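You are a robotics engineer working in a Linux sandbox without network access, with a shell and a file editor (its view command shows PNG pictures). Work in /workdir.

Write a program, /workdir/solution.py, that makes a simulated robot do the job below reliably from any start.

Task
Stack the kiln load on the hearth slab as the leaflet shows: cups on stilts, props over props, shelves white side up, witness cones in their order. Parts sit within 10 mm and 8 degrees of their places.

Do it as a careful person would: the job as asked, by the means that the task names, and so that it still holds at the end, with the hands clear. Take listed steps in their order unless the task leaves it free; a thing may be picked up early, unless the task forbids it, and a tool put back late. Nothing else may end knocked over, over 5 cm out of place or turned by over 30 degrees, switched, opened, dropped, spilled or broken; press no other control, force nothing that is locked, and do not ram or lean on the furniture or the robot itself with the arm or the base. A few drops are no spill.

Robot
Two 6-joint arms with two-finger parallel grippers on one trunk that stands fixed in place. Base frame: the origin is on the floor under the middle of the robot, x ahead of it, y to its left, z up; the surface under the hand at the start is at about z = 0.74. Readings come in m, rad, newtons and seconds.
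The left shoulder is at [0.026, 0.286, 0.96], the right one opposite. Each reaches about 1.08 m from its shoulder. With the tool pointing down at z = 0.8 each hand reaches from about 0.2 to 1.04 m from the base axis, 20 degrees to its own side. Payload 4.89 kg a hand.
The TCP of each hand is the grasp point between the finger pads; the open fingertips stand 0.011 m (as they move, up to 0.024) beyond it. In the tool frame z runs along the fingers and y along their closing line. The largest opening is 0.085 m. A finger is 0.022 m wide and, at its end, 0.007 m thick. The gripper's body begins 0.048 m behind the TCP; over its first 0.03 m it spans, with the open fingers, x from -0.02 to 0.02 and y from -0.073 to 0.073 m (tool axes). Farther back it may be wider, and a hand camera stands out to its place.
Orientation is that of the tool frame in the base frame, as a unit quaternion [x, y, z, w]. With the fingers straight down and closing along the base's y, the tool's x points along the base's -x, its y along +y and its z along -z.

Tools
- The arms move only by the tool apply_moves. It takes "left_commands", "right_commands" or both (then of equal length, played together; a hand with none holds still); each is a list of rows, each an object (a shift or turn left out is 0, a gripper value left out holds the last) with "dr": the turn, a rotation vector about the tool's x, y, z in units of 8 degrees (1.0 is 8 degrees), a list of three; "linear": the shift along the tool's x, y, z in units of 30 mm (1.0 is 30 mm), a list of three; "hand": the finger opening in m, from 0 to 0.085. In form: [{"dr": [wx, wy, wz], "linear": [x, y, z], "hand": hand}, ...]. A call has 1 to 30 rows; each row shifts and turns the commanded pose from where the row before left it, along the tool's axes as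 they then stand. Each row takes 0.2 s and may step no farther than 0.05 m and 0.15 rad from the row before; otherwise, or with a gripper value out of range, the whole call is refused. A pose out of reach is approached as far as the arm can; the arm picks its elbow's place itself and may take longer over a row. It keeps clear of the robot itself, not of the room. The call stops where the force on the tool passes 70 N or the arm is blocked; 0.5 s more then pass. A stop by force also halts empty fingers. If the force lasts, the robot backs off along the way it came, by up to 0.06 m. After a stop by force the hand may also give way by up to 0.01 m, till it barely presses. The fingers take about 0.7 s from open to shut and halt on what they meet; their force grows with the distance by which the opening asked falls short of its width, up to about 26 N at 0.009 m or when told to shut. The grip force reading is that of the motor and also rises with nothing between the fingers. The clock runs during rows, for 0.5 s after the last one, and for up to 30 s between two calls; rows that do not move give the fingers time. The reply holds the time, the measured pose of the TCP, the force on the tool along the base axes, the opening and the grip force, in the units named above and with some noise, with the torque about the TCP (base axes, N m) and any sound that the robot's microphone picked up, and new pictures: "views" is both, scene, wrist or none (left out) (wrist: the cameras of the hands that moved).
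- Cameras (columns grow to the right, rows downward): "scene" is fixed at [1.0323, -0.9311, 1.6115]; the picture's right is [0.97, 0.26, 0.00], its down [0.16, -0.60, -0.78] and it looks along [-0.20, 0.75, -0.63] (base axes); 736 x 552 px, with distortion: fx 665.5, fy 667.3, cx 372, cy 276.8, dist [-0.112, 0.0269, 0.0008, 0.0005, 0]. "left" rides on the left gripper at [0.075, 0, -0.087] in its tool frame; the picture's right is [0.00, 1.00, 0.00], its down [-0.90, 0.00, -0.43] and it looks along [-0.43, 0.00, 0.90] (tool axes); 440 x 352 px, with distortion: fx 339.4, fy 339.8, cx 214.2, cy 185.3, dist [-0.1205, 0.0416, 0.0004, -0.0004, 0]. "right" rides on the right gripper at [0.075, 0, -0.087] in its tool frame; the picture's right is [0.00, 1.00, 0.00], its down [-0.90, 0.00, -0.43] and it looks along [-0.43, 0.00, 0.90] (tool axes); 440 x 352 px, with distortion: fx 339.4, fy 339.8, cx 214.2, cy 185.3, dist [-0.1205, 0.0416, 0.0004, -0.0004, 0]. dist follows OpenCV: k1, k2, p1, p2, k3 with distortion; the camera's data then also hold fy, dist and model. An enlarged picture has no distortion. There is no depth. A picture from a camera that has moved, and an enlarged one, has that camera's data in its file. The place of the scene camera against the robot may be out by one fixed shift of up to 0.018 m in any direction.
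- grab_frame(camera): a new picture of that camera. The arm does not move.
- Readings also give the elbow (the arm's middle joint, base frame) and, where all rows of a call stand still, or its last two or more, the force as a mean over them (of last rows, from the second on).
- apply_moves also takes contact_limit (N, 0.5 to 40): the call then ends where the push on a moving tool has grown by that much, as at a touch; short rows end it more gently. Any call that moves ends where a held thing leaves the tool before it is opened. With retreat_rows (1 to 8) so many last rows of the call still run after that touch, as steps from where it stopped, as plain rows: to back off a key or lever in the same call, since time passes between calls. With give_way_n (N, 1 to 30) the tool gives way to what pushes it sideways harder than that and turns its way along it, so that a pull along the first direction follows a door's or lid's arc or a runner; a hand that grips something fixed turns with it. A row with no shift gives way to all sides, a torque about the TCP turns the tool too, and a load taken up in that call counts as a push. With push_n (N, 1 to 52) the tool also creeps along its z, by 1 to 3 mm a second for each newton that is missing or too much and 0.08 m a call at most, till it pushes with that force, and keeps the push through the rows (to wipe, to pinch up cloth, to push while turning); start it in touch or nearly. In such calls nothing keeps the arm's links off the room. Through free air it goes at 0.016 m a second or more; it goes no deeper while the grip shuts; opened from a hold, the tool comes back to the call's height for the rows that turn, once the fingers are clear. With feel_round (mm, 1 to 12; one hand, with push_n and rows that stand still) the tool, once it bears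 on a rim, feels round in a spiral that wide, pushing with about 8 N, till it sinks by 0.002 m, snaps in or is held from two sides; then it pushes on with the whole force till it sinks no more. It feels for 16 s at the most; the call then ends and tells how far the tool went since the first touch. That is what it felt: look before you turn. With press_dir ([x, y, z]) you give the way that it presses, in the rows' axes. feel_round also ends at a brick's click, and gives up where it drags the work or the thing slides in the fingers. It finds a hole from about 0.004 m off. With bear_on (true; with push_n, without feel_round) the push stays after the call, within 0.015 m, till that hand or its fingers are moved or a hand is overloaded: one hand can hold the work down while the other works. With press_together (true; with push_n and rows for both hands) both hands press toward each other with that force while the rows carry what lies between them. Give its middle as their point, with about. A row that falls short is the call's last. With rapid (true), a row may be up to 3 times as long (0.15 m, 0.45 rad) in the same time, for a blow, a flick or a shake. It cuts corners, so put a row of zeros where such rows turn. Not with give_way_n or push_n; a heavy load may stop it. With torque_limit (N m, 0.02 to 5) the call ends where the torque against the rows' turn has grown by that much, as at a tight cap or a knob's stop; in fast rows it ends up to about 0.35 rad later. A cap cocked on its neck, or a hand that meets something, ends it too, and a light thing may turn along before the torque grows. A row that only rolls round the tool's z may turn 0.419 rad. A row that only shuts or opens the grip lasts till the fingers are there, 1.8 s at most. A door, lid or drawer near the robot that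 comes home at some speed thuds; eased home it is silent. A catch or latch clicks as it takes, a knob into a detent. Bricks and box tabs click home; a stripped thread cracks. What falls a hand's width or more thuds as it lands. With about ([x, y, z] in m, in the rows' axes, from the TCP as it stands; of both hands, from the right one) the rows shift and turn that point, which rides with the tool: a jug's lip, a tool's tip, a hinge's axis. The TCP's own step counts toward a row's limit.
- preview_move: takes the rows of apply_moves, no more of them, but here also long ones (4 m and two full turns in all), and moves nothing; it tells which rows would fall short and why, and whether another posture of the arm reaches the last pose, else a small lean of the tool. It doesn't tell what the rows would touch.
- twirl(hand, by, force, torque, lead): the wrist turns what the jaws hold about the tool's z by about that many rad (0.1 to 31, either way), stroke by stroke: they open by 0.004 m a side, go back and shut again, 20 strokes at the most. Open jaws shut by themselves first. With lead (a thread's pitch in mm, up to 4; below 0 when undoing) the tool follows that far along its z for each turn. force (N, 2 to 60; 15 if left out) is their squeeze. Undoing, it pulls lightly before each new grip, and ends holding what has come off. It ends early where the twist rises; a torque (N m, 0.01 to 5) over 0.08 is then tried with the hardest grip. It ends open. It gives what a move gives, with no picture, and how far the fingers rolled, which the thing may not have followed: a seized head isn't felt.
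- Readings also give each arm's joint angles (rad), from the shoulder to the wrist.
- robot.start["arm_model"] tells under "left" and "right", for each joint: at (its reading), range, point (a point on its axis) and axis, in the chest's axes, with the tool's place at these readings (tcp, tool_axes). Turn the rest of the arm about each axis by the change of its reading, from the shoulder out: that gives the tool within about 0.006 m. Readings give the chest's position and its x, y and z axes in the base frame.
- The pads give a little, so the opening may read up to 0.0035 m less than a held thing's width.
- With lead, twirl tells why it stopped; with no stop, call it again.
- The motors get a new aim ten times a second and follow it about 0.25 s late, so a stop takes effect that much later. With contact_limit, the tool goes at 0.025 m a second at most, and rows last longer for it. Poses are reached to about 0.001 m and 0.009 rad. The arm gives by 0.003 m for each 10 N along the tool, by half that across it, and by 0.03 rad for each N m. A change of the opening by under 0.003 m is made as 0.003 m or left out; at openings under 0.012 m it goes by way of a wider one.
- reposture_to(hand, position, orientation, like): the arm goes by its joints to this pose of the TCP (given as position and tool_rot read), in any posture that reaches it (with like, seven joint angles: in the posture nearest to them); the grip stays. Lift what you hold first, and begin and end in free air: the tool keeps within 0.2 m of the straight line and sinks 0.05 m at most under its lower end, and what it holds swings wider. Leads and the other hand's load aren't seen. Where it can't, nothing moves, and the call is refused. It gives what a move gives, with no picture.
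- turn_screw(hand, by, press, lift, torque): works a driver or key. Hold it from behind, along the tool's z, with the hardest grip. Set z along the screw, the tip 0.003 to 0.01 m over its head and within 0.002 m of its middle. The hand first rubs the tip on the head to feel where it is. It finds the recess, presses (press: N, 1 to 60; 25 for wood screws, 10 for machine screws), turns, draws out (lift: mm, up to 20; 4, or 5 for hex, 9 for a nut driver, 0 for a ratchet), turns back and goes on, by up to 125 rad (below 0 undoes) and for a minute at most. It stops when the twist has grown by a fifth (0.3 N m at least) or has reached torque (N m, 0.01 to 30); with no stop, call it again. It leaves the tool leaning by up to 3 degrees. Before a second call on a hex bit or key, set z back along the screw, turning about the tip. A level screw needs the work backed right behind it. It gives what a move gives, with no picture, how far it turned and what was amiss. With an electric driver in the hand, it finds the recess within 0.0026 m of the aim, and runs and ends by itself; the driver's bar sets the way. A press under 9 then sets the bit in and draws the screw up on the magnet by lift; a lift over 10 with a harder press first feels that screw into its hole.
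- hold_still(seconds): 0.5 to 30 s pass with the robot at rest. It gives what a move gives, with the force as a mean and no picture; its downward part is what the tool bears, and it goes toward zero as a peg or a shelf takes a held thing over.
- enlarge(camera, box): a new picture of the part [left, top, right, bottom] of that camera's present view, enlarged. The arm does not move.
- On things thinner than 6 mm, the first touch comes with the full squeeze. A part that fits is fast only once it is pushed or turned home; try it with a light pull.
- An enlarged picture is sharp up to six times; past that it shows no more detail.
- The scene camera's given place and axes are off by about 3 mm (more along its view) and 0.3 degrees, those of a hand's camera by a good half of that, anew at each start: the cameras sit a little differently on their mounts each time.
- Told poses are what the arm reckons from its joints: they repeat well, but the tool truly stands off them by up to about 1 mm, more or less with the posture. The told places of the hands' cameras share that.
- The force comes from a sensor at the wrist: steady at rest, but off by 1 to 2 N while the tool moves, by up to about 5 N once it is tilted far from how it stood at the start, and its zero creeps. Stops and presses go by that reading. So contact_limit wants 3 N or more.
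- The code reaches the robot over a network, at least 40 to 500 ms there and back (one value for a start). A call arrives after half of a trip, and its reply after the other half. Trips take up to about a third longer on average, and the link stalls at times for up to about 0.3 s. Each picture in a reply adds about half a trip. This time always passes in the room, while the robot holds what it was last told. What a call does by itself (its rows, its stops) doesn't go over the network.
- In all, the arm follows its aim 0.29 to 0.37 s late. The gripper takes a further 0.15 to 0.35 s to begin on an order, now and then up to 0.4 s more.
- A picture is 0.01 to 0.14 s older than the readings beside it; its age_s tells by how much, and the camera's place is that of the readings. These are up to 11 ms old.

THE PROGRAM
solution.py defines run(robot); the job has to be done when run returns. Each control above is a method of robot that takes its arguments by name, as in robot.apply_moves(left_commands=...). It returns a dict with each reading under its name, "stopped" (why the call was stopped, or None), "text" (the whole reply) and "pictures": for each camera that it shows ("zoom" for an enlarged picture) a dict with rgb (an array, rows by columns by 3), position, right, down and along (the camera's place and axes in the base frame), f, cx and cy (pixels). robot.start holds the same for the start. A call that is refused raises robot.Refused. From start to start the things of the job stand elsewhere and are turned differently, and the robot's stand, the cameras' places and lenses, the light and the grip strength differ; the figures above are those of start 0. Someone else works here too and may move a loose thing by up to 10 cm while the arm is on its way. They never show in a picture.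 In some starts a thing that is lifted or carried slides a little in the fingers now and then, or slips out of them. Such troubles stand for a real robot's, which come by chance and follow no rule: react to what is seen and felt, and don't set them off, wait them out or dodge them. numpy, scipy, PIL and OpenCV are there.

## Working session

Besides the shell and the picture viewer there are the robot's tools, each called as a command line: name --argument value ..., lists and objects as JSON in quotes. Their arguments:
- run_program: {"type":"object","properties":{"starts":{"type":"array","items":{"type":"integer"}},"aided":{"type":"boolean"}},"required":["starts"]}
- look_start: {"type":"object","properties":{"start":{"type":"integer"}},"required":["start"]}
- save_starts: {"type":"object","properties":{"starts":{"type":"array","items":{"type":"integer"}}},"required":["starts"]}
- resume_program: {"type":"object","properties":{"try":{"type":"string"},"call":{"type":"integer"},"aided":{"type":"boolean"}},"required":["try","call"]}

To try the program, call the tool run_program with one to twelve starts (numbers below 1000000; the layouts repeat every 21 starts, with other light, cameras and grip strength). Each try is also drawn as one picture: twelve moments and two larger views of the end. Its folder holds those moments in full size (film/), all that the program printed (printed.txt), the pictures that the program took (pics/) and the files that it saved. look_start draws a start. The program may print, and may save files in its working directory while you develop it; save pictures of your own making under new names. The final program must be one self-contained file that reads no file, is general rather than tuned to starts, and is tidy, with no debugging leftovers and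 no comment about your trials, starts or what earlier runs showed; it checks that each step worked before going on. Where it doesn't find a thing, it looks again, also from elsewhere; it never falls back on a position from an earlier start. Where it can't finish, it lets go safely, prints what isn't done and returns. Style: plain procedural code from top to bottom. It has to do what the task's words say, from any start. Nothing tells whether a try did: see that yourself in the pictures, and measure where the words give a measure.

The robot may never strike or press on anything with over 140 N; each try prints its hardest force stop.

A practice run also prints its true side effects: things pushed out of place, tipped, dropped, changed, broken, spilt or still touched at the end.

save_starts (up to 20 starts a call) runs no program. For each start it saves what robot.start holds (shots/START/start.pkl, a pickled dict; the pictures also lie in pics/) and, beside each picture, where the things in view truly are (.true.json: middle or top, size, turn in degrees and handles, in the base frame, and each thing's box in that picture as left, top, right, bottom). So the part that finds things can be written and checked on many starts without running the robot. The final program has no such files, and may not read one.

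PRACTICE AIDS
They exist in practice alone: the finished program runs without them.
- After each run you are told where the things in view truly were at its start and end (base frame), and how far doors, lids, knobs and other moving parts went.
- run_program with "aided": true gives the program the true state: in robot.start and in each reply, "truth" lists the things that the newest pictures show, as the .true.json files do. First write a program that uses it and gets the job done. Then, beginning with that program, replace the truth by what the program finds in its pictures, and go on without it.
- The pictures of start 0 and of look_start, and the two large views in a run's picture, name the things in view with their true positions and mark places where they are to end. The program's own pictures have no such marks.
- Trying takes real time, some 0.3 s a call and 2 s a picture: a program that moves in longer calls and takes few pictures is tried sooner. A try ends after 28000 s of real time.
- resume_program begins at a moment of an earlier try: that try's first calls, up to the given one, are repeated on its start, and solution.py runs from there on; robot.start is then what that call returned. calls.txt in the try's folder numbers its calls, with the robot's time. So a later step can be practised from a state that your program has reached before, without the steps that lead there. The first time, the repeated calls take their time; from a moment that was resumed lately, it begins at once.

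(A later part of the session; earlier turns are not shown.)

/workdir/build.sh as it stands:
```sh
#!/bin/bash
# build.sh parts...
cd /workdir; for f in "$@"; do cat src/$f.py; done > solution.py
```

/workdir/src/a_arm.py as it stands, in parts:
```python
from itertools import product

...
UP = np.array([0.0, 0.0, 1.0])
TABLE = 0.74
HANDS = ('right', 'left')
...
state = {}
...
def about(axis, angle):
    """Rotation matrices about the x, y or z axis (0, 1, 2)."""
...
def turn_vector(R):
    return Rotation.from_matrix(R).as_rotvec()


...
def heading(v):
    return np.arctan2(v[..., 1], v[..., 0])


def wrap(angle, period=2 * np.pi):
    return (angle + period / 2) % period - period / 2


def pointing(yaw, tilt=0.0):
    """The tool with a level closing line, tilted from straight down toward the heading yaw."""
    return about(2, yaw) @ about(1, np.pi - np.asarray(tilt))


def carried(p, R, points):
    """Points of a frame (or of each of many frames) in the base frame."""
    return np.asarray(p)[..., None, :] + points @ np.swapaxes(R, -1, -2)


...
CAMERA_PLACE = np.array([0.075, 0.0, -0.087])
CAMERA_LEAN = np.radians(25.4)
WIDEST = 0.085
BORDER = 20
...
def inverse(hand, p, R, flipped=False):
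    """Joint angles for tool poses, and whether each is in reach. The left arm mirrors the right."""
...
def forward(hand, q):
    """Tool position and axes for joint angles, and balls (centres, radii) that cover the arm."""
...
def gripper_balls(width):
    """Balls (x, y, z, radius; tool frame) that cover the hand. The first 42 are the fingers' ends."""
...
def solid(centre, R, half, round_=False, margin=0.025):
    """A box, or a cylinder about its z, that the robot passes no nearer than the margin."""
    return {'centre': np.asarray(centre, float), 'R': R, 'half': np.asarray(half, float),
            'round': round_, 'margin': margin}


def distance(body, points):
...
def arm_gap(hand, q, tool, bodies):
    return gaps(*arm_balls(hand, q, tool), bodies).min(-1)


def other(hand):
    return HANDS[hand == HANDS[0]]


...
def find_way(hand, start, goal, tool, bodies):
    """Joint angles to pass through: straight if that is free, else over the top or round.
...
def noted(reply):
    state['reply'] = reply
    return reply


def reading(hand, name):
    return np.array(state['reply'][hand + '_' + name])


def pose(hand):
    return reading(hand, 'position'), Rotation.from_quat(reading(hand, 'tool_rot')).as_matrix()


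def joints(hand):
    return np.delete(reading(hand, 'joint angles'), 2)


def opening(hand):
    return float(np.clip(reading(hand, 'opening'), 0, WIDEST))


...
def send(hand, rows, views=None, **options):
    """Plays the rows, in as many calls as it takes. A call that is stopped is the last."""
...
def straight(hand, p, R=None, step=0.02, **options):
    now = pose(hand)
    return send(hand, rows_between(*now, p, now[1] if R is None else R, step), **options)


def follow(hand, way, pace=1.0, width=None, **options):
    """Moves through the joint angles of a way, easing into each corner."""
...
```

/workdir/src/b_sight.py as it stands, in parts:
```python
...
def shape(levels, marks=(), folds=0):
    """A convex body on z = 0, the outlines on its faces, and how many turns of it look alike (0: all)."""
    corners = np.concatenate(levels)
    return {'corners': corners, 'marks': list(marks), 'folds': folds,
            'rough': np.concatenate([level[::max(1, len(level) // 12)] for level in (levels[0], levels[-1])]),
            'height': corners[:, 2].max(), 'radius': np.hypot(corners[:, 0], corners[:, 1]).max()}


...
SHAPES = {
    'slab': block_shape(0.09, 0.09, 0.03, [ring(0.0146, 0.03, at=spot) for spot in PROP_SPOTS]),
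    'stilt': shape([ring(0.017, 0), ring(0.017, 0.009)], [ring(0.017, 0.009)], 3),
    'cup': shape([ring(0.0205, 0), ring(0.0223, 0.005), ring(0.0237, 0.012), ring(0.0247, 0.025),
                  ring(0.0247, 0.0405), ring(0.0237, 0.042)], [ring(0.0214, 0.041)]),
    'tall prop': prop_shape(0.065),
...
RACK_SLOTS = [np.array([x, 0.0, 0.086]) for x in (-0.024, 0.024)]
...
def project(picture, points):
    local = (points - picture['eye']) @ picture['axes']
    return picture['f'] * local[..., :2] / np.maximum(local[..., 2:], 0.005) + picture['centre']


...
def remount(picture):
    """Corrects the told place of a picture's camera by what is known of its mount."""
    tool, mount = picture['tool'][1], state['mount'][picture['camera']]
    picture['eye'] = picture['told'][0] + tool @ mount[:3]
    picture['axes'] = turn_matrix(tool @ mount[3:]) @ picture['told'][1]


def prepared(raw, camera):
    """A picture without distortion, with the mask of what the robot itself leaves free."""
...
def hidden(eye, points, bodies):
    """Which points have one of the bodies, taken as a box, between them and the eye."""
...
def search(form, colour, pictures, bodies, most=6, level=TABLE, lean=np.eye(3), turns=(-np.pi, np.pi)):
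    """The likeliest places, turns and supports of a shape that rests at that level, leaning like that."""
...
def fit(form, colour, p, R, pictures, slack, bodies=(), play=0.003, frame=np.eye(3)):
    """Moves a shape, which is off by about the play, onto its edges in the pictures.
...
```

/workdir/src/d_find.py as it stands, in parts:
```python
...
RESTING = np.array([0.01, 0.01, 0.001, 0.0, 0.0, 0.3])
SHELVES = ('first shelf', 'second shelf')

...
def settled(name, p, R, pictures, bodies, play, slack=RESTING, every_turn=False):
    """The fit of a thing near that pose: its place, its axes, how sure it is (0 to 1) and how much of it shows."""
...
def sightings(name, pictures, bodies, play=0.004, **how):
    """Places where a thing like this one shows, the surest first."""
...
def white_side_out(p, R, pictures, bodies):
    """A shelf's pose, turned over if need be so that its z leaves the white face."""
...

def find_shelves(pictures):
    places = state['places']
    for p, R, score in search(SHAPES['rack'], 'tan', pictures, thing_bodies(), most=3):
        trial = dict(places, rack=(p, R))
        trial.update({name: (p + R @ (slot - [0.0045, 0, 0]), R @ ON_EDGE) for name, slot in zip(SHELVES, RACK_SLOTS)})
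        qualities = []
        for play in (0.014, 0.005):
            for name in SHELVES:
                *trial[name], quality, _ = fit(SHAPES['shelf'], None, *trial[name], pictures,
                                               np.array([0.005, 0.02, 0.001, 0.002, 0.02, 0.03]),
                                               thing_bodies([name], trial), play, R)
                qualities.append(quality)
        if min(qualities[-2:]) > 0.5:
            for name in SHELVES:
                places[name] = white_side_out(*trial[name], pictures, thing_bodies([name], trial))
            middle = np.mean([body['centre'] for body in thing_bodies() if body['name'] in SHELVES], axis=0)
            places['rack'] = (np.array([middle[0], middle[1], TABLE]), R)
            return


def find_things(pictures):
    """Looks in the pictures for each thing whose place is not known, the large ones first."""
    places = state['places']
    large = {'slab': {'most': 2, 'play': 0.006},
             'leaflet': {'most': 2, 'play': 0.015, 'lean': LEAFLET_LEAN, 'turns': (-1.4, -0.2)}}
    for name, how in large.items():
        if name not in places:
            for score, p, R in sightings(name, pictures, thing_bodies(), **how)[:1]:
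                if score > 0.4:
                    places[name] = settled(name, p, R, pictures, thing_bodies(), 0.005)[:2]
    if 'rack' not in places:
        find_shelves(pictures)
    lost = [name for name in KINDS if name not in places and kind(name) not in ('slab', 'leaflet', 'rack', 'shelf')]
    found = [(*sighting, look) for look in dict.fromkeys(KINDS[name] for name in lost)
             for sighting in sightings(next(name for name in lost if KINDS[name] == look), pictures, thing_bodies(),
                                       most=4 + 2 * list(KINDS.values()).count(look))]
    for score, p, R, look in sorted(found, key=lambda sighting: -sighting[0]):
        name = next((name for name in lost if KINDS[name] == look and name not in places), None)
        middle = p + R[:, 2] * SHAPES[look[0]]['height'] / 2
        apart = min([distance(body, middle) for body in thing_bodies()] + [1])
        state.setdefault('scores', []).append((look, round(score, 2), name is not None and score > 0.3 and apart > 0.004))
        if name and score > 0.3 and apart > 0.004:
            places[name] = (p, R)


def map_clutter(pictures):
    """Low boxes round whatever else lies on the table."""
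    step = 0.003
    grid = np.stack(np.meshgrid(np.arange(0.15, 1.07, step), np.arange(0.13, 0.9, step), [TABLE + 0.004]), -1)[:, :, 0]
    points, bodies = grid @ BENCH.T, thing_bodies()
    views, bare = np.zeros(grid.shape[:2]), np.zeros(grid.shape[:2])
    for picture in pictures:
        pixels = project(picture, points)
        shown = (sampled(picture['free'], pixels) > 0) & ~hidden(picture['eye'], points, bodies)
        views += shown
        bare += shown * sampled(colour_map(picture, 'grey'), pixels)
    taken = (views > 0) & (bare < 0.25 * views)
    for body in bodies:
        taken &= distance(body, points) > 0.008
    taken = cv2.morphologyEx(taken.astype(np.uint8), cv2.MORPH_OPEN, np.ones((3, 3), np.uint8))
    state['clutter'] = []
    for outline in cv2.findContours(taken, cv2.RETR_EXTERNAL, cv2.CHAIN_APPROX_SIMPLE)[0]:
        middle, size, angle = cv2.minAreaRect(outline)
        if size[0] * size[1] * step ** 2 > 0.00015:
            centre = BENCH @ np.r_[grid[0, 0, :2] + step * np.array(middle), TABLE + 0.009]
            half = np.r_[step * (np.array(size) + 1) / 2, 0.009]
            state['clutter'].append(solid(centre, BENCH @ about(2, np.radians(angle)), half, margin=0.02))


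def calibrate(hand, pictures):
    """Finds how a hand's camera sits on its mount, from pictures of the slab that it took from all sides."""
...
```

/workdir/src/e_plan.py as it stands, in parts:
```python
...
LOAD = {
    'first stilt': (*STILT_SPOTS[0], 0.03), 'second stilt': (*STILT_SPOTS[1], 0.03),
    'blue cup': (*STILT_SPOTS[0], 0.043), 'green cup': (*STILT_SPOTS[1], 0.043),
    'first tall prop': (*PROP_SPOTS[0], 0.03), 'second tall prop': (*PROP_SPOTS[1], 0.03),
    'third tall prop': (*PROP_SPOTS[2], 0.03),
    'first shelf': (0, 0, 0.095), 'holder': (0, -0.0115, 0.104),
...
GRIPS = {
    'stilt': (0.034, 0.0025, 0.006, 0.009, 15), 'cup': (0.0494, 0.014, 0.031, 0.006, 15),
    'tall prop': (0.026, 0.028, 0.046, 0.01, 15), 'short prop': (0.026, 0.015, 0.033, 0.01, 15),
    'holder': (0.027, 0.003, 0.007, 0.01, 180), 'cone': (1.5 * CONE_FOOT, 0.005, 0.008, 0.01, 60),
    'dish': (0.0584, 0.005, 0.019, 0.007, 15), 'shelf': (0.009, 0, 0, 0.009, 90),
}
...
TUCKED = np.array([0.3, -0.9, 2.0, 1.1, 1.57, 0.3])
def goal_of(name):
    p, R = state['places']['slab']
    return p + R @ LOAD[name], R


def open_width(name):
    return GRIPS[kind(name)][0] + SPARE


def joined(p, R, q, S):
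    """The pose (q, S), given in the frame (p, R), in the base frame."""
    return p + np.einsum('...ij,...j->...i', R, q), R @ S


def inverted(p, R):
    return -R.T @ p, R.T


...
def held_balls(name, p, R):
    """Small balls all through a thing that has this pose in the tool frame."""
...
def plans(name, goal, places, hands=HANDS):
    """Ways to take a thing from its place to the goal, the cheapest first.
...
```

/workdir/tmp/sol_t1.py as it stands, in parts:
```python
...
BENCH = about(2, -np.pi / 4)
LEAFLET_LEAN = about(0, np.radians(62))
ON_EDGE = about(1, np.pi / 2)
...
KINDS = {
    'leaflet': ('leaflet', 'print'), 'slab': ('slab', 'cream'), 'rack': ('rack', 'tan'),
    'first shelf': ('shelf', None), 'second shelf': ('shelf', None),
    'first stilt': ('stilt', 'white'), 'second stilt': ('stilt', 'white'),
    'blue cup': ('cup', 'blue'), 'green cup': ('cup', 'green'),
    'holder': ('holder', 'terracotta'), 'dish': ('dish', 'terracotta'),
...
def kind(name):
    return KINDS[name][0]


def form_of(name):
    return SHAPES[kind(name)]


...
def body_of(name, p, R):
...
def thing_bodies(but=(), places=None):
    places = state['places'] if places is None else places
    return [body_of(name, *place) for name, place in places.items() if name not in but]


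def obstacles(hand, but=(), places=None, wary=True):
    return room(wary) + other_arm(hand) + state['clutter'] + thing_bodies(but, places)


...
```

```bash
cd /workdir; cat > src/f_look.py <<'E'


# ---------------------------------------------------------------- getting about and looking

# What the first pictures look at (bench frame), from how far, how steeply, and toward which heading.
SURVEY = [((0.85, 0.42, 0.74), 0.48, 65, 30), ((0.89, 0.66, 0.83), 0.42, 50, 45), ((0.8, 0.66, 0.83), 0.42, 60, 15),
          ((0.55, 0.78, 0.87), 0.58, 42, 45), ((0.56, 0.66, 0.74), 0.42, 70, 45), ((0.29, 0.69, 0.74), 0.45, 65, 60),
          ((0.3, 0.45, 0.74), 0.48, 70, 45), ((0.55, 0.4, 0.74), 0.48, 70, 45)]


def hand_balls(hand, width=0.0):
    """Balls that cover a hand, opened at least this wide, and what it holds."""
    balls = gripper_balls(max(width, opening(hand)))
    return np.concatenate([balls, held_balls(*state['held'][hand])]) if hand in state['held'] else balls


def travel(hand, q, width=None, **options):
    """Takes an arm to these joint angles by a free way, and sets its opening to the width."""
    way = find_way(hand, joints(hand), q, hand_balls(hand, width or 0.0), obstacles(hand))
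    if way is None:
        raise RuntimeError('the %s arm has no free way' % hand)
    return checked(follow(hand, way, 0.7 if hand in state['held'] else 1.0, width, **options))


def checked(reply):
    if reply['stopped']:
        raise RuntimeError('a move was stopped: %s' % reply['stopped'])
    return reply


def park(hand):
    if np.abs(joints(hand) - TUCKED).max() > 0.05:
        travel(hand, TUCKED)


def picture_of(hand):
    """The view of a hand's camera, from the last reply if that has one."""
    if hand not in state['reply'].get('pictures', {}):
        noted(state['robot'].grab_frame(camera=hand))
    return prepared(state['reply']['pictures'][hand], hand)


def enlarged(picture, points):
    """A new, enlarged picture of the part of a view that shows these points."""
    pixels = project(picture, points) - BORDER
    size = np.array(picture['free'].shape[::-1]) - 2 * BORDER
    half = size / 2 * np.clip(((1.15 * np.ptp(pixels, axis=0) + 24) / size).max(), 0.17, 1)
    middle = np.clip((pixels.min(0) + pixels.max(0)) / 2, half, size - half)
    reply = state['robot'].enlarge(camera=picture['camera'], box=[int(v) for v in np.r_[middle - half, middle + half]])
    return prepared(reply['pictures']['zoom'], picture['camera'])


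def viewpoints(hand, target, away, slope, bearing, but=()):
    """Joint angles from which the hand's camera sees the target, about that steeply and toward that heading."""
    yaw, tilt = (a.ravel() for a in np.meshgrid(np.radians(np.arange(0, 360, 15)), np.radians(np.arange(-50, 41, 5))))
    R = pointing(yaw, tilt)
    sight = R @ about(1, 0.08 - CAMERA_LEAN) @ UP
    q, ok = inverse(hand, target - away * sight - R @ CAMERA_PLACE, R)
    ok &= (q[:, 2] > 0.35) & ~hidden(target, target - away * sight, thing_bodies(but))
    wanted = about(2, np.radians(bearing)) @ about(1, np.radians(90 + slope)) @ UP
    cost = 3 * np.linalg.norm(sight - wanted, axis=1) + 0.5 * np.abs(wrap(yaw - np.radians(bearing)))
    bodies = obstacles(hand)
    for k in np.argsort(cost):
        if ok[k] and arm_gap(hand, q[k], gripper_balls(WIDEST), bodies) > 0.03:
            yield q[k]


def view(hand, target, away, slope, bearing, but=KINDS):
    """Takes the hand's camera to where it sees the target. Gives a list of that one picture, or an empty one."""
    for q in islice(viewpoints(hand, target, away, slope, bearing, but), 6):
        if find_way(hand, joints(hand), q, gripper_balls(WIDEST), obstacles(hand)):
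            travel(hand, q, WIDEST, views='wrist')
            return [picture_of(hand)]
    return []


def survey(shift=(0.0, 0.0, 0.0), swing=0):
    """Pictures from all over the table."""
    park('left')
    return [picture for target, away, slope, bearing in SURVEY
            for picture in view('right', BENCH @ np.add(target, shift), away, slope, bearing + swing)]


def get_to_know():
    """Finds the things on the table and how the cameras sit. Till then the arms keep high above it."""
    low = solid(BENCH @ [0.6, 0.53, 0.76], BENCH, [0.48, 0.41, 0.06])
    state['clutter'] = [low, solid(BENCH @ [0.62, 0.82, 0.88], BENCH, [0.3, 0.12, 0.16]),
                        solid(BENCH @ [0.85, 0.62, 0.82], BENCH, [0.15, 0.2, 0.1])]
    pictures = survey()
    find_fixtures(pictures)
    state['clutter'] = [low]
    for hand in HANDS[::-1]:
        park(other(hand))
        middle = state['places']['slab'][0] + 0.03 * UP
        close = [picture for bearing in (20, 110, 200, -70) for picture in view(hand, middle, 0.3, 65, bearing)]
        state['places']['slab'] = calibrate(hand, close)
    for picture in pictures:
        remount(picture)
    refit_fixtures(pictures)
    find_parts(pictures + close)
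    map_clutter(pictures + close)
E
cat > src/g_do.py <<'E'


# ---------------------------------------------------------------- taking and setting down

IN_HAND = np.array([0.006, 0.0005, 0.006, 0.005, 0.15, 0.005])
# The arm's joints on either side of the wrist's stretched-out posture, with the fingers level and to the left.
CROSSING = np.array([0.0, 0.45, 1.5, 1.95 - np.pi / 2, 0.3, np.pi / 2])


def backed_off(hand, stance, direction, least, tool, bodies):
    """Joint angles at least that far from a stance, and as far as it takes to be well clear of the bodies."""
    p, R, flipped = stance
    q, ok = inverse(hand, p + np.arange(least, 0.125, 0.01)[:, None] * direction, R, flipped)
    q = q[:max(1, np.argmin(np.r_[ok, False]))]
    return q[np.argmax(np.minimum(arm_gap(hand, q, tool, bodies), 0.018))]


def shift_to(hand, p, R=None, step=0.01, **options):
    return checked(straight(hand, p, R, step, **options))


def set_grip(hand, width):
    return send(hand, [{'hand': float(np.clip(width, 0, WIDEST))}] + [{}] * 4)


def cross(hand):
    """Passes the stretched-out posture of the wrist, which rows cannot."""
    q = CROSSING * [1, 1, 1, 1, np.sign(joints(hand)[4]), np.sign(joints(hand)[5])]
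    travel(hand, q)
    q[4] = -q[4]
    p, R = forward(hand, q)[:2]
    checked(noted(state['robot'].reposture_to(hand=hand, position=list(p), like=list(np.insert(q, 2, 0)),
                                              orientation=list(Rotation.from_matrix(R).as_quat()))))


def reach(hand, q, width=None, **options):
    if q[4] * joints(hand)[4] < 0:
        cross(hand)
    return travel(hand, q, width, **options)


def look_closely(hand, name):
    """Measures where a thing in front of the hand stands. Tells whether it is there."""
    picture, bodies = picture_of(hand), thing_bodies([name])
    p, R = state['places'][name]
    if kind(name) == 'shelf':
        p, R, quality, _ = fit(form_of(name), None, p, R, [picture], np.array([0.004] * 3 + [0.02] * 3), bodies)
    else:
        p, R, quality, _ = settled(name, p, R, [picture], bodies, 0.004)
        if kind(name) in ('cone', 'stilt', 'holder') and quality > 0.3:
            zoom = enlarged(picture, carried(p, R, form_of(name)['rough']))
            p, R, quality, _ = settled(name, p, R, [zoom], bodies, 0.001, every_turn=True)
    print('   look', name, round(quality, 2), (p - state['places'][name][0]) * 1000, np.degrees(turn_vector(R @ state['places'][name][1].T)))
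    if quality > 0.4:
        state['places'][name] = (p, R)
    return quality > 0.4


def take(name, plan):
    hand = plan['hand']
    p, R = joined(*state['places'][name], *plan['grasp'])
    shift_to(hand, p - 0.035 * R[:, 2], R)
    shift_to(hand, p, R, 0.005, contact_limit=10)
    width, squeeze = GRIPS[kind(name)][0], GRIPS[kind(name)][3]
    set_grip(hand, width - squeeze)
    print('   grip', name, opening(hand), reading(hand, 'grip_force'), (pose(hand)[0] - p) * 1000)
    if opening(hand) < width - 0.004:
        raise RuntimeError('the fingers missed the ' + name)
    state['held'][hand] = (name, *joined(*inverted(*pose(hand)), *state['places'].pop(name)))
    q = backed_off(hand, (p, R, plan['take'][2]), UP, 0.02, hand_balls(hand), obstacles(hand))
    shift_to(hand, forward(hand, q)[0], R)


def look_at_held(hand):
    """Measures how the thing sits in the fingers."""
    name, *grip = state['held'][hand]
    tool = pose(hand)
    p, R = joined(*tool, *grip)
    if kind(name) == 'shelf':
        pictures = view(other(hand), p, 0.36, 55, -10, ())
        slack = np.array([0.01, 0.002, 0.01, 0.05, 0.15, 0.05])
    else:
        picture = picture_of(hand)
        pictures, slack = [dict(picture, free=picture['inside'])], IN_HAND
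    p, R, quality, _ = fit(form_of(name), KINDS[name][1], p, R, pictures, slack, (), 0.004, tool[1])
    new = joined(*inverted(*tool), p, R)
    print('   held', name, round(quality, 2), (new[0] - grip[0]) * 1000, np.degrees(turn_vector(new[1] @ grip[1].T)), reading(hand, 'force'), reading(hand, 'ft_torque'))
    if quality > 0.4:
        state['held'][hand] = (name, *new)


def stance_for(hand, goal, R):
    """The tool's pose that puts the held thing at the goal, in the turn of it that needs the axes nearest to R."""
    name, *grip = state['held'][hand]
    folds = form_of(name)['folds'] or 360
    turns = goal[1] @ about(2, 2 * np.pi * np.arange(folds) / folds)
    p, axes = joined(goal[0], turns, *inverted(*grip))
    k = np.einsum('nij,ij->n', axes, R).argmax()
    return p[k], axes[k]


def lower(hand, depth):
    """Sinks slowly till the held thing touches. Tells whether it did."""
    down = pose(hand)[1].T @ -UP
    return bool(send(hand, [{'linear': list(down * 0.001 / 0.03)}] * int(depth / 0.001), contact_limit=3)['stopped'])


def let_go(hand):
    name, *grip = state['held'].pop(hand)
    p, R = pose(hand)
    state['places'][name] = joined(p, R, *grip)
    set_grip(hand, open_width(name))
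    q = backed_off(hand, (p, R, joints(hand)[4] < 0), -R[:, 2], 0.06, hand_balls(hand), obstacles(hand))
    shift_to(hand, forward(hand, q)[0], R, views='wrist')


def set_down(name, goal, plan):
    hand = plan['hand']
    p, R = stance_for(hand, goal, plan['leave'][1])
    reach(hand, backed_off(hand, (p, R, plan['leave'][2]), UP, 0.025, hand_balls(hand), obstacles(hand)), views='wrist')
    look_at_held(hand)
    p, R = stance_for(hand, goal, R)
    if kind(name) == 'cone':
        p = p + 0.0095 * UP
    shift_to(hand, p + 0.02 * UP, R)
    shift_to(hand, p + 0.005 * UP, R, 0.004)
    touched = lower(hand, 0.01)
    print('   down', name, touched, (pose(hand)[0] - p) * 1000, reading(hand, 'force'))
    let_go(hand)
    state['places'][name] = (state['places'][name][0] * [1, 1, 0] + goal[0] * UP, about(2, heading(state['places'][name][1][:, 0])))


def carry(name, goal):
    plan = plans(name, goal, state['places'])[0]
    hand = plan['hand']
    print(name, hand, plan['cost'], plan['blockers'], 'tilt', np.degrees(np.arccos(-plan['take'][1][2, 2] * 0.99999)))
    park(other(hand))
    R = plan['take'][1]
    reach(hand, backed_off(hand, plan['take'], -R[:, 2], 0.07, gripper_balls(open_width(name)), obstacles(hand)),
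          open_width(name), views='wrist')
    look_closely(hand, name)
    plan = plans(name, goal, state['places'], [hand])[0]
    R = plan['take'][1]
    reach(hand, backed_off(hand, plan['take'], -R[:, 2], 0.07, gripper_balls(open_width(name)), obstacles(hand)))
    take(name, plan)
    set_down(name, goal, plan)
    if kind(name) != 'shelf':
        look_closely(hand, name)
    p, R = state['places'][name]
    print('   off', (p - goal[0]) @ goal[1] * 1000, np.degrees(heading((goal[1].T @ R)[:, 0])))


def run(robot):
    state.update(robot=robot, places={}, clutter=[], grey={}, held={}, mount={hand: np.zeros(6) for hand in HANDS})
    noted(robot.start)
    get_to_know()
    print(state['mount'], state['places']['slab'])
    for name in LOAD:
        carry(name, goal_of(name))
E
python3 - <<'E'
s=open('src/d_find.py').read()
old=s[s.index('def find_things'):s.index('def map_clutter')]
new='''def find_fixtures(pictures):
    """Looks in the pictures for the slab, the leaflet and the rack with the shelves, as far as they are not known."""
    places = state['places']
    large = {'slab': {'most': 2, 'play': 0.006},
             'leaflet': {'most': 2, 'play': 0.015, 'lean': LEAFLET_LEAN, 'turns': (-1.4, -0.2)}}
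    for _ in range(3):
        for name in [name for name in large if name not in places]:
            for score, p, R in sightings(name, pictures, thing_bodies(), **large[name])[:1]:
                if score > 0.4:
                    places[name] = settled(name, p, R, pictures, thing_bodies(), 0.005)[:2]
        if 'rack' not in places and 'slab' in places:
            find_shelves(pictures)


def refit_fixtures(pictures):
    places = state['places']
    places['leaflet'] = settled('leaflet', *places['leaflet'], pictures, thing_bodies(['leaflet']), 0.005)[:2]
    fit_shelves(places, pictures, 0.005)


def find_parts(pictures):
    """Looks in the pictures for each small part whose place is not known."""
    places = state['places']
    lost = [name for name in LOAD if name not in places and name not in SHELVES]
    found = [(*sighting, look) for look, name in {KINDS[name]: name for name in lost}.items()
             for sighting in sightings(name, pictures, thing_bodies(), most=3 + 2 * list(KINDS.values()).count(look))]
    for score, p, R, look in sorted(found, key=lambda sighting: -sighting[0]):
        name = next((name for name in lost if KINDS[name] == look and name not in places), None)
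        middle = p + R[:, 2] * SHAPES[look[0]]['height'] / 2
        if name and score > 0.5 and all(distance(body, middle) > 0.004 for body in thing_bodies()):
            places[name] = (p, R)


'''
s=s.replace(old,new)
old=s[s.index('def find_shelves'):s.index('def find_fixtures')]
new='''def fit_shelves(places, pictures, play):
    """Fits the shelves that stand in the rack, and puts the rack under them. Gives the worse fit's quality."""
    R, qualities = places['rack'][1], []
    for name in SHELVES:
        *places[name], quality, _ = fit(SHAPES['shelf'], None, *places[name], pictures, IN_RACK,
                                        thing_bodies([name], places), play, R)
        qualities.append(quality)
    middle = np.mean([body_of(name, *places[name])['centre'] for name in SHELVES], axis=0)
    places['rack'] = (np.r_[middle[:2], TABLE], R)
    return min(qualities)


def find_shelves(pictures):
    places = state['places']
    for p, R, _ in search(SHAPES['rack'], 'tan', pictures, thing_bodies(), most=3):
        if R[:, 0] @ (places['slab'][0] - p) > 0:
            R = R @ about(2, np.pi)
        trial = dict(places, rack=(p, R))
        trial.update({name: (p + R @ (slot - [0.0045, 0, 0]), R @ ON_EDGE) for name, slot in zip(SHELVES, RACK_SLOTS)})
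        fit_shelves(trial, pictures, 0.014)
        if fit_shelves(trial, pictures, 0.005) > 0.5:
            places['rack'] = trial['rack']
            for name in SHELVES:
                places[name] = white_side_out(*trial[name], pictures, thing_bodies([name], trial))
            return


'''
s=s.replace(old,new)
s=s.replace("SHELVES = (","IN_RACK = np.array([0.005, 0.02, 0.001, 0.002, 0.02, 0.03])\nSHELVES = (",1)
open('src/d_find.py','w').write(s)
s=open('src/a_arm.py').read()
s=s.replace("import product","import islice, product")
open('src/a_arm.py','w').write(s)
E
grep -n "grab_frame\|enlarge" -r src/z_*.py | head; ls runs/023_start36 runs/023_start36/pics | head -40; tail -5 runs/023_start36/calls.txt
```

```text
src/z_base.py:36:    r = state['robot'].grab_frame(camera=camera)
src/z_base.py:49:    r = state['robot'].enlarge(camera=camera, box=[int(v) for v in np.r_[c - half, c + half]])
runs/023_start36:
calls.txt
film
film.png
log.pkl
pics
printed.txt
solution.py
state.pkl

runs/023_start36/pics:
000_left.json
000_left.png
000_right.json
000_right.png
000_scene.json
000_scene.png
002_right.json
002_right.png
004_right.json
004_right.png
005_right.json
005_right.png
006_right.json
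006_right.png
008_right.json
008_right.png
009_right.json
009_right.png
010_right.json
010_right.png
4 9.9 s apply_moves
5 11.5 s apply_moves
6 14.2 s apply_moves
7 16.2 s apply_moves
8 18.6 s apply_moves
```

```bash
cd /workdir; cat > src/z_dev.py <<'E'


import pickle, time, copy, traceback
np.set_printoptions(precision=2, suppress=True, linewidth=200)
LOG = []


class Proxy:
    def __init__(self, robot):
        self.robot, self.start, self.Refused = robot, robot.start, robot.Refused
        self.log(robot.start, 'start')

    def log(self, reply, name):
        LOG.append({k: (v if k != 'pictures' else sorted(v)) for k, v in reply.items() if k not in ('arm_model',)})
        LOG[-1]['call'] = name
        LOG[-1]['state'] = copy.deepcopy({k: v for k, v in state.items() if k not in ('robot', 'reply')})
        odd = [l for l in reply.get('text', '').split('\n') if 'leant' in l or 'sound' in l.lower() or 'heard' in l.lower()]
        if odd or reply.get('stopped') and 'contact' not in reply['stopped']:
            print('   !! call', len(LOG) - 1, reply.get('stopped'), odd)

    def __getattr__(self, name):
        def call(**k):
            reply = getattr(self.robot, name)(**k)
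            self.log(reply, name)
            return reply
        return call


_run, _print = run, print


def print(*a):
    _print('[%d]' % (len(LOG) - 1), *a)


def run(robot):
    try:
        _run(Proxy(robot))
    except Exception:
        traceback.print_exc()
    finally:
        pickle.dump(LOG, open('log.pkl', 'wb'))
        print('cpu', round(time.process_time(), 1), 't', LOG[-1].get('t'))
E
cat > mk.sh <<'E'
#!/bin/bash
cd /workdir; ./build.sh a_arm b_sight c_world d_find e_plan f_look g_do "$@"; python3 -c "import solution"
E
chmod +x mk.sh; ./mk.sh z_dev
```

```text
(no output)
```

run_program --starts '[1]'

```text
start 1: the program ran to its end; ended at 637 s after 201 calls; force stops 0; side effects: none; picture: runs/026_start1/film.png
truly, at the start (base frame, m): hearth slab middle [0.808, 0.07, 0.755], turned -44.0 degrees; tall kiln prop middle [0.558, -0.005, 0.772], turned -55.0 degrees; short kiln prop middle [0.755, 0.332, 0.765], turned -37.0 degrees; tall kiln prop middle [0.705, 0.229, 0.772], turned -94.0 degrees; short kiln prop middle [0.674, 0.111, 0.765], turned 48.0 degrees; tall kiln prop middle [0.554, 0.084, 0.772], turned 84.0 degrees; short kiln prop middle [0.475, 0.166, 0.765], turned -167.0 degrees; kiln stilt middle [0.525, 0.203, 0.746], turned 1.0 degrees; chalky espresso cup middle [0.581, -0.083, 0.761], turned -105.0 degrees; kiln stilt middle [0.655, 0.17, 0.746], turned -57.0 degrees; chalky espresso cup middle [0.674, 0.322, 0.761], turned -97.0 degrees; kiln shelf middle [1.001, -0.109, 0.826], turned 135.0 degrees; kiln shelf middle [1.036, -0.142, 0.826], turned 135.0 degrees; cone holder middle [0.753, -0.081, 0.746], turned -81.0 degrees; witness cone middle [0.742, -0.249, 0.76], turned -102.0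 degrees; witness cone middle [0.872, -0.108, 0.76], turned -25.0 degrees
truly, at the end (base frame, m): hearth slab middle [0.808, 0.07, 0.755], turned -44.0 degrees; tall kiln prop middle [0.811, -0.015, 0.802], turned 122.0 degrees; short kiln prop middle [0.755, 0.332, 0.765], turned -37.0 degrees; tall kiln prop middle [0.724, 0.066, 0.802], turned -142.0 degrees; short kiln prop middle [0.674, 0.111, 0.765], turned 48.0 degrees; short kiln prop middle [0.85, 0.112, 0.869], turned 127.0 degrees; kiln stilt middle [0.846, 0.044, 0.776], turned -163.0 degrees; chalky espresso cup middle [0.846, 0.044, 0.804], turned -60.0 degrees; kiln shelf middle [0.808, 0.07, 0.839], turned -134.0 degrees; kiln shelf middle [1.036, -0.142, 0.826], turned -41.0 degrees; cone holder middle [0.8, 0.061, 0.85], turned -44.0 degrees; witness cone middle [0.793, 0.068, 0.86], turned -173.0 degrees; witness cone middle [0.824, 0.057, 0.86], turned -90.0 degrees; witness cone middle [0.828, 0.052, 0.866], turned -49.0 degrees; terracotta salt dish middle [0.94, -0.033, 0.751], turned -45.0 degrees; kiln load leaflet middle [0.975, 0.197, 0.873], turned -45.0 degrees
66]    grip pink cone 0.0137 33.4 [-0.07  0.37  0.09]
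[169]    held pink cone 0.89 [-3.2   0.82  2.21] [-0.03  1.01  0.03] [ 0.  -0.6  0.8] [ 0.12 -0.01  0.  ]
[172]    !! call 172 stopped in row 4 (right hand): the force on the tool changed by as much as was asked; the commanded pose now lies on the row's line, as far along as the tool got []
[172]    down pink cone True [1.02 0.13 9.98] [ 0.3 -1.2  3.4]
[174]    look pink cone 0.06 [ 3.05 -0.67  0.04] [ 0.  -0.  -1.6]
[174]    off [0.86 0.62 0.  ] 0.062142203901312094
[174] purple cone right 2.2041122458989717 [] tilt 12.00269525682235
[176]    look purple cone 0.83 [ 1.09  0.92 -1.05] [ -0.     0.   119.97]
[180]    grip purple cone 0.0141 38.3 [-0.23  0.12  0.04]
[183]    held purple cone 0.84 [-2.31  1.05  0.03] [ 0.14 -0.1  -0.01] [ 0.  -0.3  1.2] [0.06 0.01 0.01]
[186]    !! call 186 stopped in row 3 (right hand): the force on the tool changed by as much as was asked; the commanded pose now lies on the row's line, as far along as the tool got []
[186]    down purple cone True [-0.67  0.08  6.28] [ 0.2 -0.4  2.4]
[188]    look purple cone 0.04 [-7.78  2.32 -0.1 ] [ 0.   -0.    3.71]
[188]    off [-0.5  -0.38 -0.  ] 120.0436489520086
[188] first short prop right 0.14036770703771534 [] tilt 24.0012868544517
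[189]    look first short prop 0.92 [ 0.43  1.42 -1.35] [0.   0.   2.83]
[193]    grip first short prop 0.0244 38.8 [-0.76 -0.37  0.63]
[195]    held first short prop 0.81 [-1.78 -0.06  1.01] [-0.05  1.4   0.03] [ 1.2 -1.2  0. ] [0.17 0.13 0.12]
[198]    !! call 198 stopped in row 9 (right hand): the force on the tool changed by as much as was asked; the commanded pose now lies on the row's line, as far along as the tool got []
[198]    down first short prop True [ 0.77  0.22 -0.69] [ 1.6 -1.1  1.5]
[200]    look first short prop 0.96 [ 0.19  0.04 -0.97] [-0.  -0.   0.6]
[200]    off [ 0.56  0.86 -0.97] 90.435509114177
[200] second short prop right 2.0899901582714544 [] tilt 45.000572958575475
[201]    look second short prop 0.83 [ 1.27  0.91 -0.18] [-0.    0.   -6.15]
Traceback (most recent call last):
  File "solution.py", line 1330, in run
    _run(Proxy(robot))
    ~~~~^^^^^^^^^^^^^^
  File "solution.py", line 1292, in run
    carry(name, goal_of(name))
    ~~~~~^^^^^^^^^^^^^^^^^^^^^
  File "solution.py", line 1275, in carry
    plan = plans(name, goal, state['places'], [hand])[0]
           ~~~~~~~~~~~~~~~~~~~~~~~~~~~~~~~~~~~~~~~~~~^^^
IndexError: list index out of range
[201] cpu 50.3 t 636.2
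```

```bash
cd /workdir; sed 's/stopped in row \([0-9]*\) (right hand): the force on.*/touch \1/' runs/026_start1/printed.txt | grep -v "!! call.*touch" | head -70
```

```text
[21] {'right': array([ 0.,  0., -0., -0.,  0.,  0.]), 'left': array([ 0., -0., -0.,  0., -0.,  0.])} (array([0.81, 0.07, 0.74]), array([[ 0.73,  0.69,  0.  ],
       [-0.69,  0.73,  0.  ],
       [ 0.  , -0.  ,  1.  ]]))
[21] first stilt right 1.3114744191187677 [] tilt 12.002695258243765
[23]    look first stilt 0.73 [-0.2   0.94 -0.52] [ 0.   -0.   -1.92]
[27]    grip first stilt 0.0333 32.3 [-0.34  0.04  0.8 ]
[29]    held first stilt 0.65 [-2.13  0.23  0.06] [-0.02 -0.61  0.  ] [ 0.5 -0.2  0.1] [0.04 0.07 0.02]
[32]    down first stilt True [ 1.   -0.02 -0.17] [ 0.5 -0.3  1.3]
[35]    look first stilt 0.77 [-0.57  0.7  -0.43] [-0.    0.   -2.08]
[35]    off [-0.07  0.65 -0.43] -122.25930720759553
[35] second stilt right 1.3894156662966362 [] tilt 12.002695255382763
[37]    look second stilt 0.96 [0.   1.18 0.3 ] [ 0.   -0.    0.99]
[41]    grip second stilt 0.0333 32.1 [-0.49  0.18  0.65]
[44]    held second stilt 0.5 [ 1.2   0.55 -1.87] [ 0.01 -0.06  0.  ] [ 1.  -0.6 -0.3] [0.09 0.11 0.05]
[47]    down second stilt True [0.45 0.02 1.81] [0.7 0.4 1.5]
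[50]    look second stilt 0.93 [ 1.13 -1.21 -0.03] [-0.    0.    1.27]
[50]    off [ 1.84  0.07 -0.03] 1.3989568715912943
[50] blue cup right 0.035091926759428835 [] tilt 12.002695256960976
[51]    look blue cup 1.01 [-0.53  0.41  0.58] [0.   0.   1.05]
[56]    grip blue cup 0.0496 23.6 [ 0.13 -0.08  0.26]
[59]    held blue cup 0.8 [1.14 0.75 0.29] [ 0.16 -1.13  0.03] [ 0.4 -1.   0. ] [0.15 0.04 0.02]
[62]    down blue cup True [-0.    0.07  1.73] [ 1.1 -0.4  1.5]
[64]    look blue cup 1.02 [0.26 0.09 1.38] [ 0.    0.   -1.58]
[64]    off [0.02 0.21 1.38] -151.63080616509555
[64] green cup right 0.14036770703771534 [] tilt 24.00128684769847
[65]    look green cup 0.9 [ 0.26  0.32 -0.08] [ 0.   -0.   -0.67]
[69]    grip green cup 0.0488 17.8 [ 0.58 -0.24  0.91]
[71]    held green cup 0.79 [-0.12 -0.76  0.6 ] [-0.01  0.45  0.01] [ 0.8 -0.4 -0.2] [0.04 0.09 0.04]
[74]    down green cup True [-0.11 -0.77  0.07] [ 0.6 -0.2  1.5]
[76]    look green cup 0.86 [ 0.35 -0.42  0.4 ] [ 0.    0.   -0.28]
[76]    off [ 1.03 -0.66  0.4 ] -45.25068871236552
[76] first tall prop right 0.5183201882967008 [] tilt 12.002695253002644
[77]    look first tall prop 0.92 [ 1.13  0.6  -0.92] [-0.    0.   -2.51]
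[81]    grip first tall prop 0.0252 34.3 [-0.22  0.07  0.28]
[84]    held first tall prop 0.81 [ 0.82 -0.71  0.43] [ 0.07  1.69 -0.01] [ 0.9 -0.3 -0.1] [0.06 0.1  0.06]
[87]    down first tall prop True [ 0.07  0.59 -0.39] [ 0.5 -0.7  1.4]
[89]    look first tall prop 0.55 [-0.78 -0.84 -0.17] [-0.   -0.   -1.52]
[89]    off [-0.05 -0.66 -0.17] 103.44478612982357
[89] second tall prop right 0.035091926759428835 [] tilt 12.00269525989123
[90]    look second tall prop 0.95 [0.87 0.39 0.22] [0.   0.   3.14]
[94]    grip second tall prop 0.0255 35.5 [-0.27 -0.71  0.14]
[96]    held second tall prop 0.79 [-0.13 -0.3   1.52] [ 0.14  1.22 -0.03] [ 0.4 -1.   0. ] [0.14 0.04 0.03]
[99]    down second tall prop True [ 0.79 -0.37  0.21] [ 0.7 -0.5  1.1]
[101]    look second tall prop 0.31 [-0.74 -0.11  0.22] [-0.   -0.    0.04]
[101]    off [0.97 0.39 0.  ] 134.84701017088412
[101] third tall prop right 0.0 [] tilt 0.25623472915884415
[102]    look third tall prop 0.91 [ 0.48  0.52 -0.44] [-0.    0.    1.01]
[106]    grip third tall prop 0.0259 37.4 [0.29 0.48 0.27]
[109]    held third tall prop 0.7 [ 0.88 -0.6   0.51] [0.05 1.18 0.  ] [-0.1 -0.5  0.5] [ 0.07 -0.02  0.  ]
[112]    down third tall prop True [ 0.4   0.59 -0.39] [ 0.  -0.1  1. ]
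[114]    look third tall prop 0.29 [-0.06 -0.44  0.24] [ 0.   -0.    1.29]
[114]    off [-0.16  0.62  0.  ] 104.75933691437781
[114] first shelf right 1.3204957908315835 [] tilt 30.026850006151125
[115]    look first shelf 0.91 [-1.57 -1.38  1.05] [-0.54  0.18 -0.19]
[119]    grip first shelf 0.0089 41.3 [ 0.78 -0.01  0.9 ]
[125]    held first shelf 0.85 [ 2.53 -0.13  3.81] [-0.39  0.53 -0.56] [ 2.4 -3.5 -5.2] [-0.09  0.19  0.69]
[128]    down first shelf True [-0.43  0.02  0.91] [ 2.9 -3.8 -4.2]
[130]    off [ 0.12 -0.34 -0.  ] 89.68093103945132
[130] holder left 1.9084331444082376 [] tilt 0.2562347291645337
[134]    look holder 1.04 [-0.38  0.84  0.29] [-0.   -0.    0.01]
[138]    grip holder 0.0266 38.0 [-0.01  0.25 -0.  ]
[140]    held holder 0.9 [ 0.38 -0.05  0.96] [-0.   -0.35  0.19] [-0.4 -0.9 -1.2] [ 0.13 -0.07  0.  ]
[143]    !! call 143 stopped in row 8 (left hand): the force on the tool changed by as much as was asked; the commanded pose now lies on the row's line, as far along as the tool got []
[143]    down holder True [-0.41 -0.35  0.8 ] [-0.5 -0.5  0.9]
[146]    look holder 1.04 [-0.    0.27  0.97] [ 0.    0.   -0.18]
[146]    off [-0.34 -0.22  0.97] -0.47335075213723066
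[146] yellow cone right 1.5159856501516873 [] tilt 24.001286850222414
[149]    look yellow cone 1.0 [-0.55  1.1   1.01] [ 0.   -0.    3.24]
[153]    grip yellow cone 0.0137 36.4 [ 0.38 -0.1   0.22]
[155]    held yellow cone 0.85 [ 1.97  0.03 -0.47] [ 0.07 -0.43  0.03] [ 0.2 -1.1  0.8] [0.17 0.05 0.04]
```

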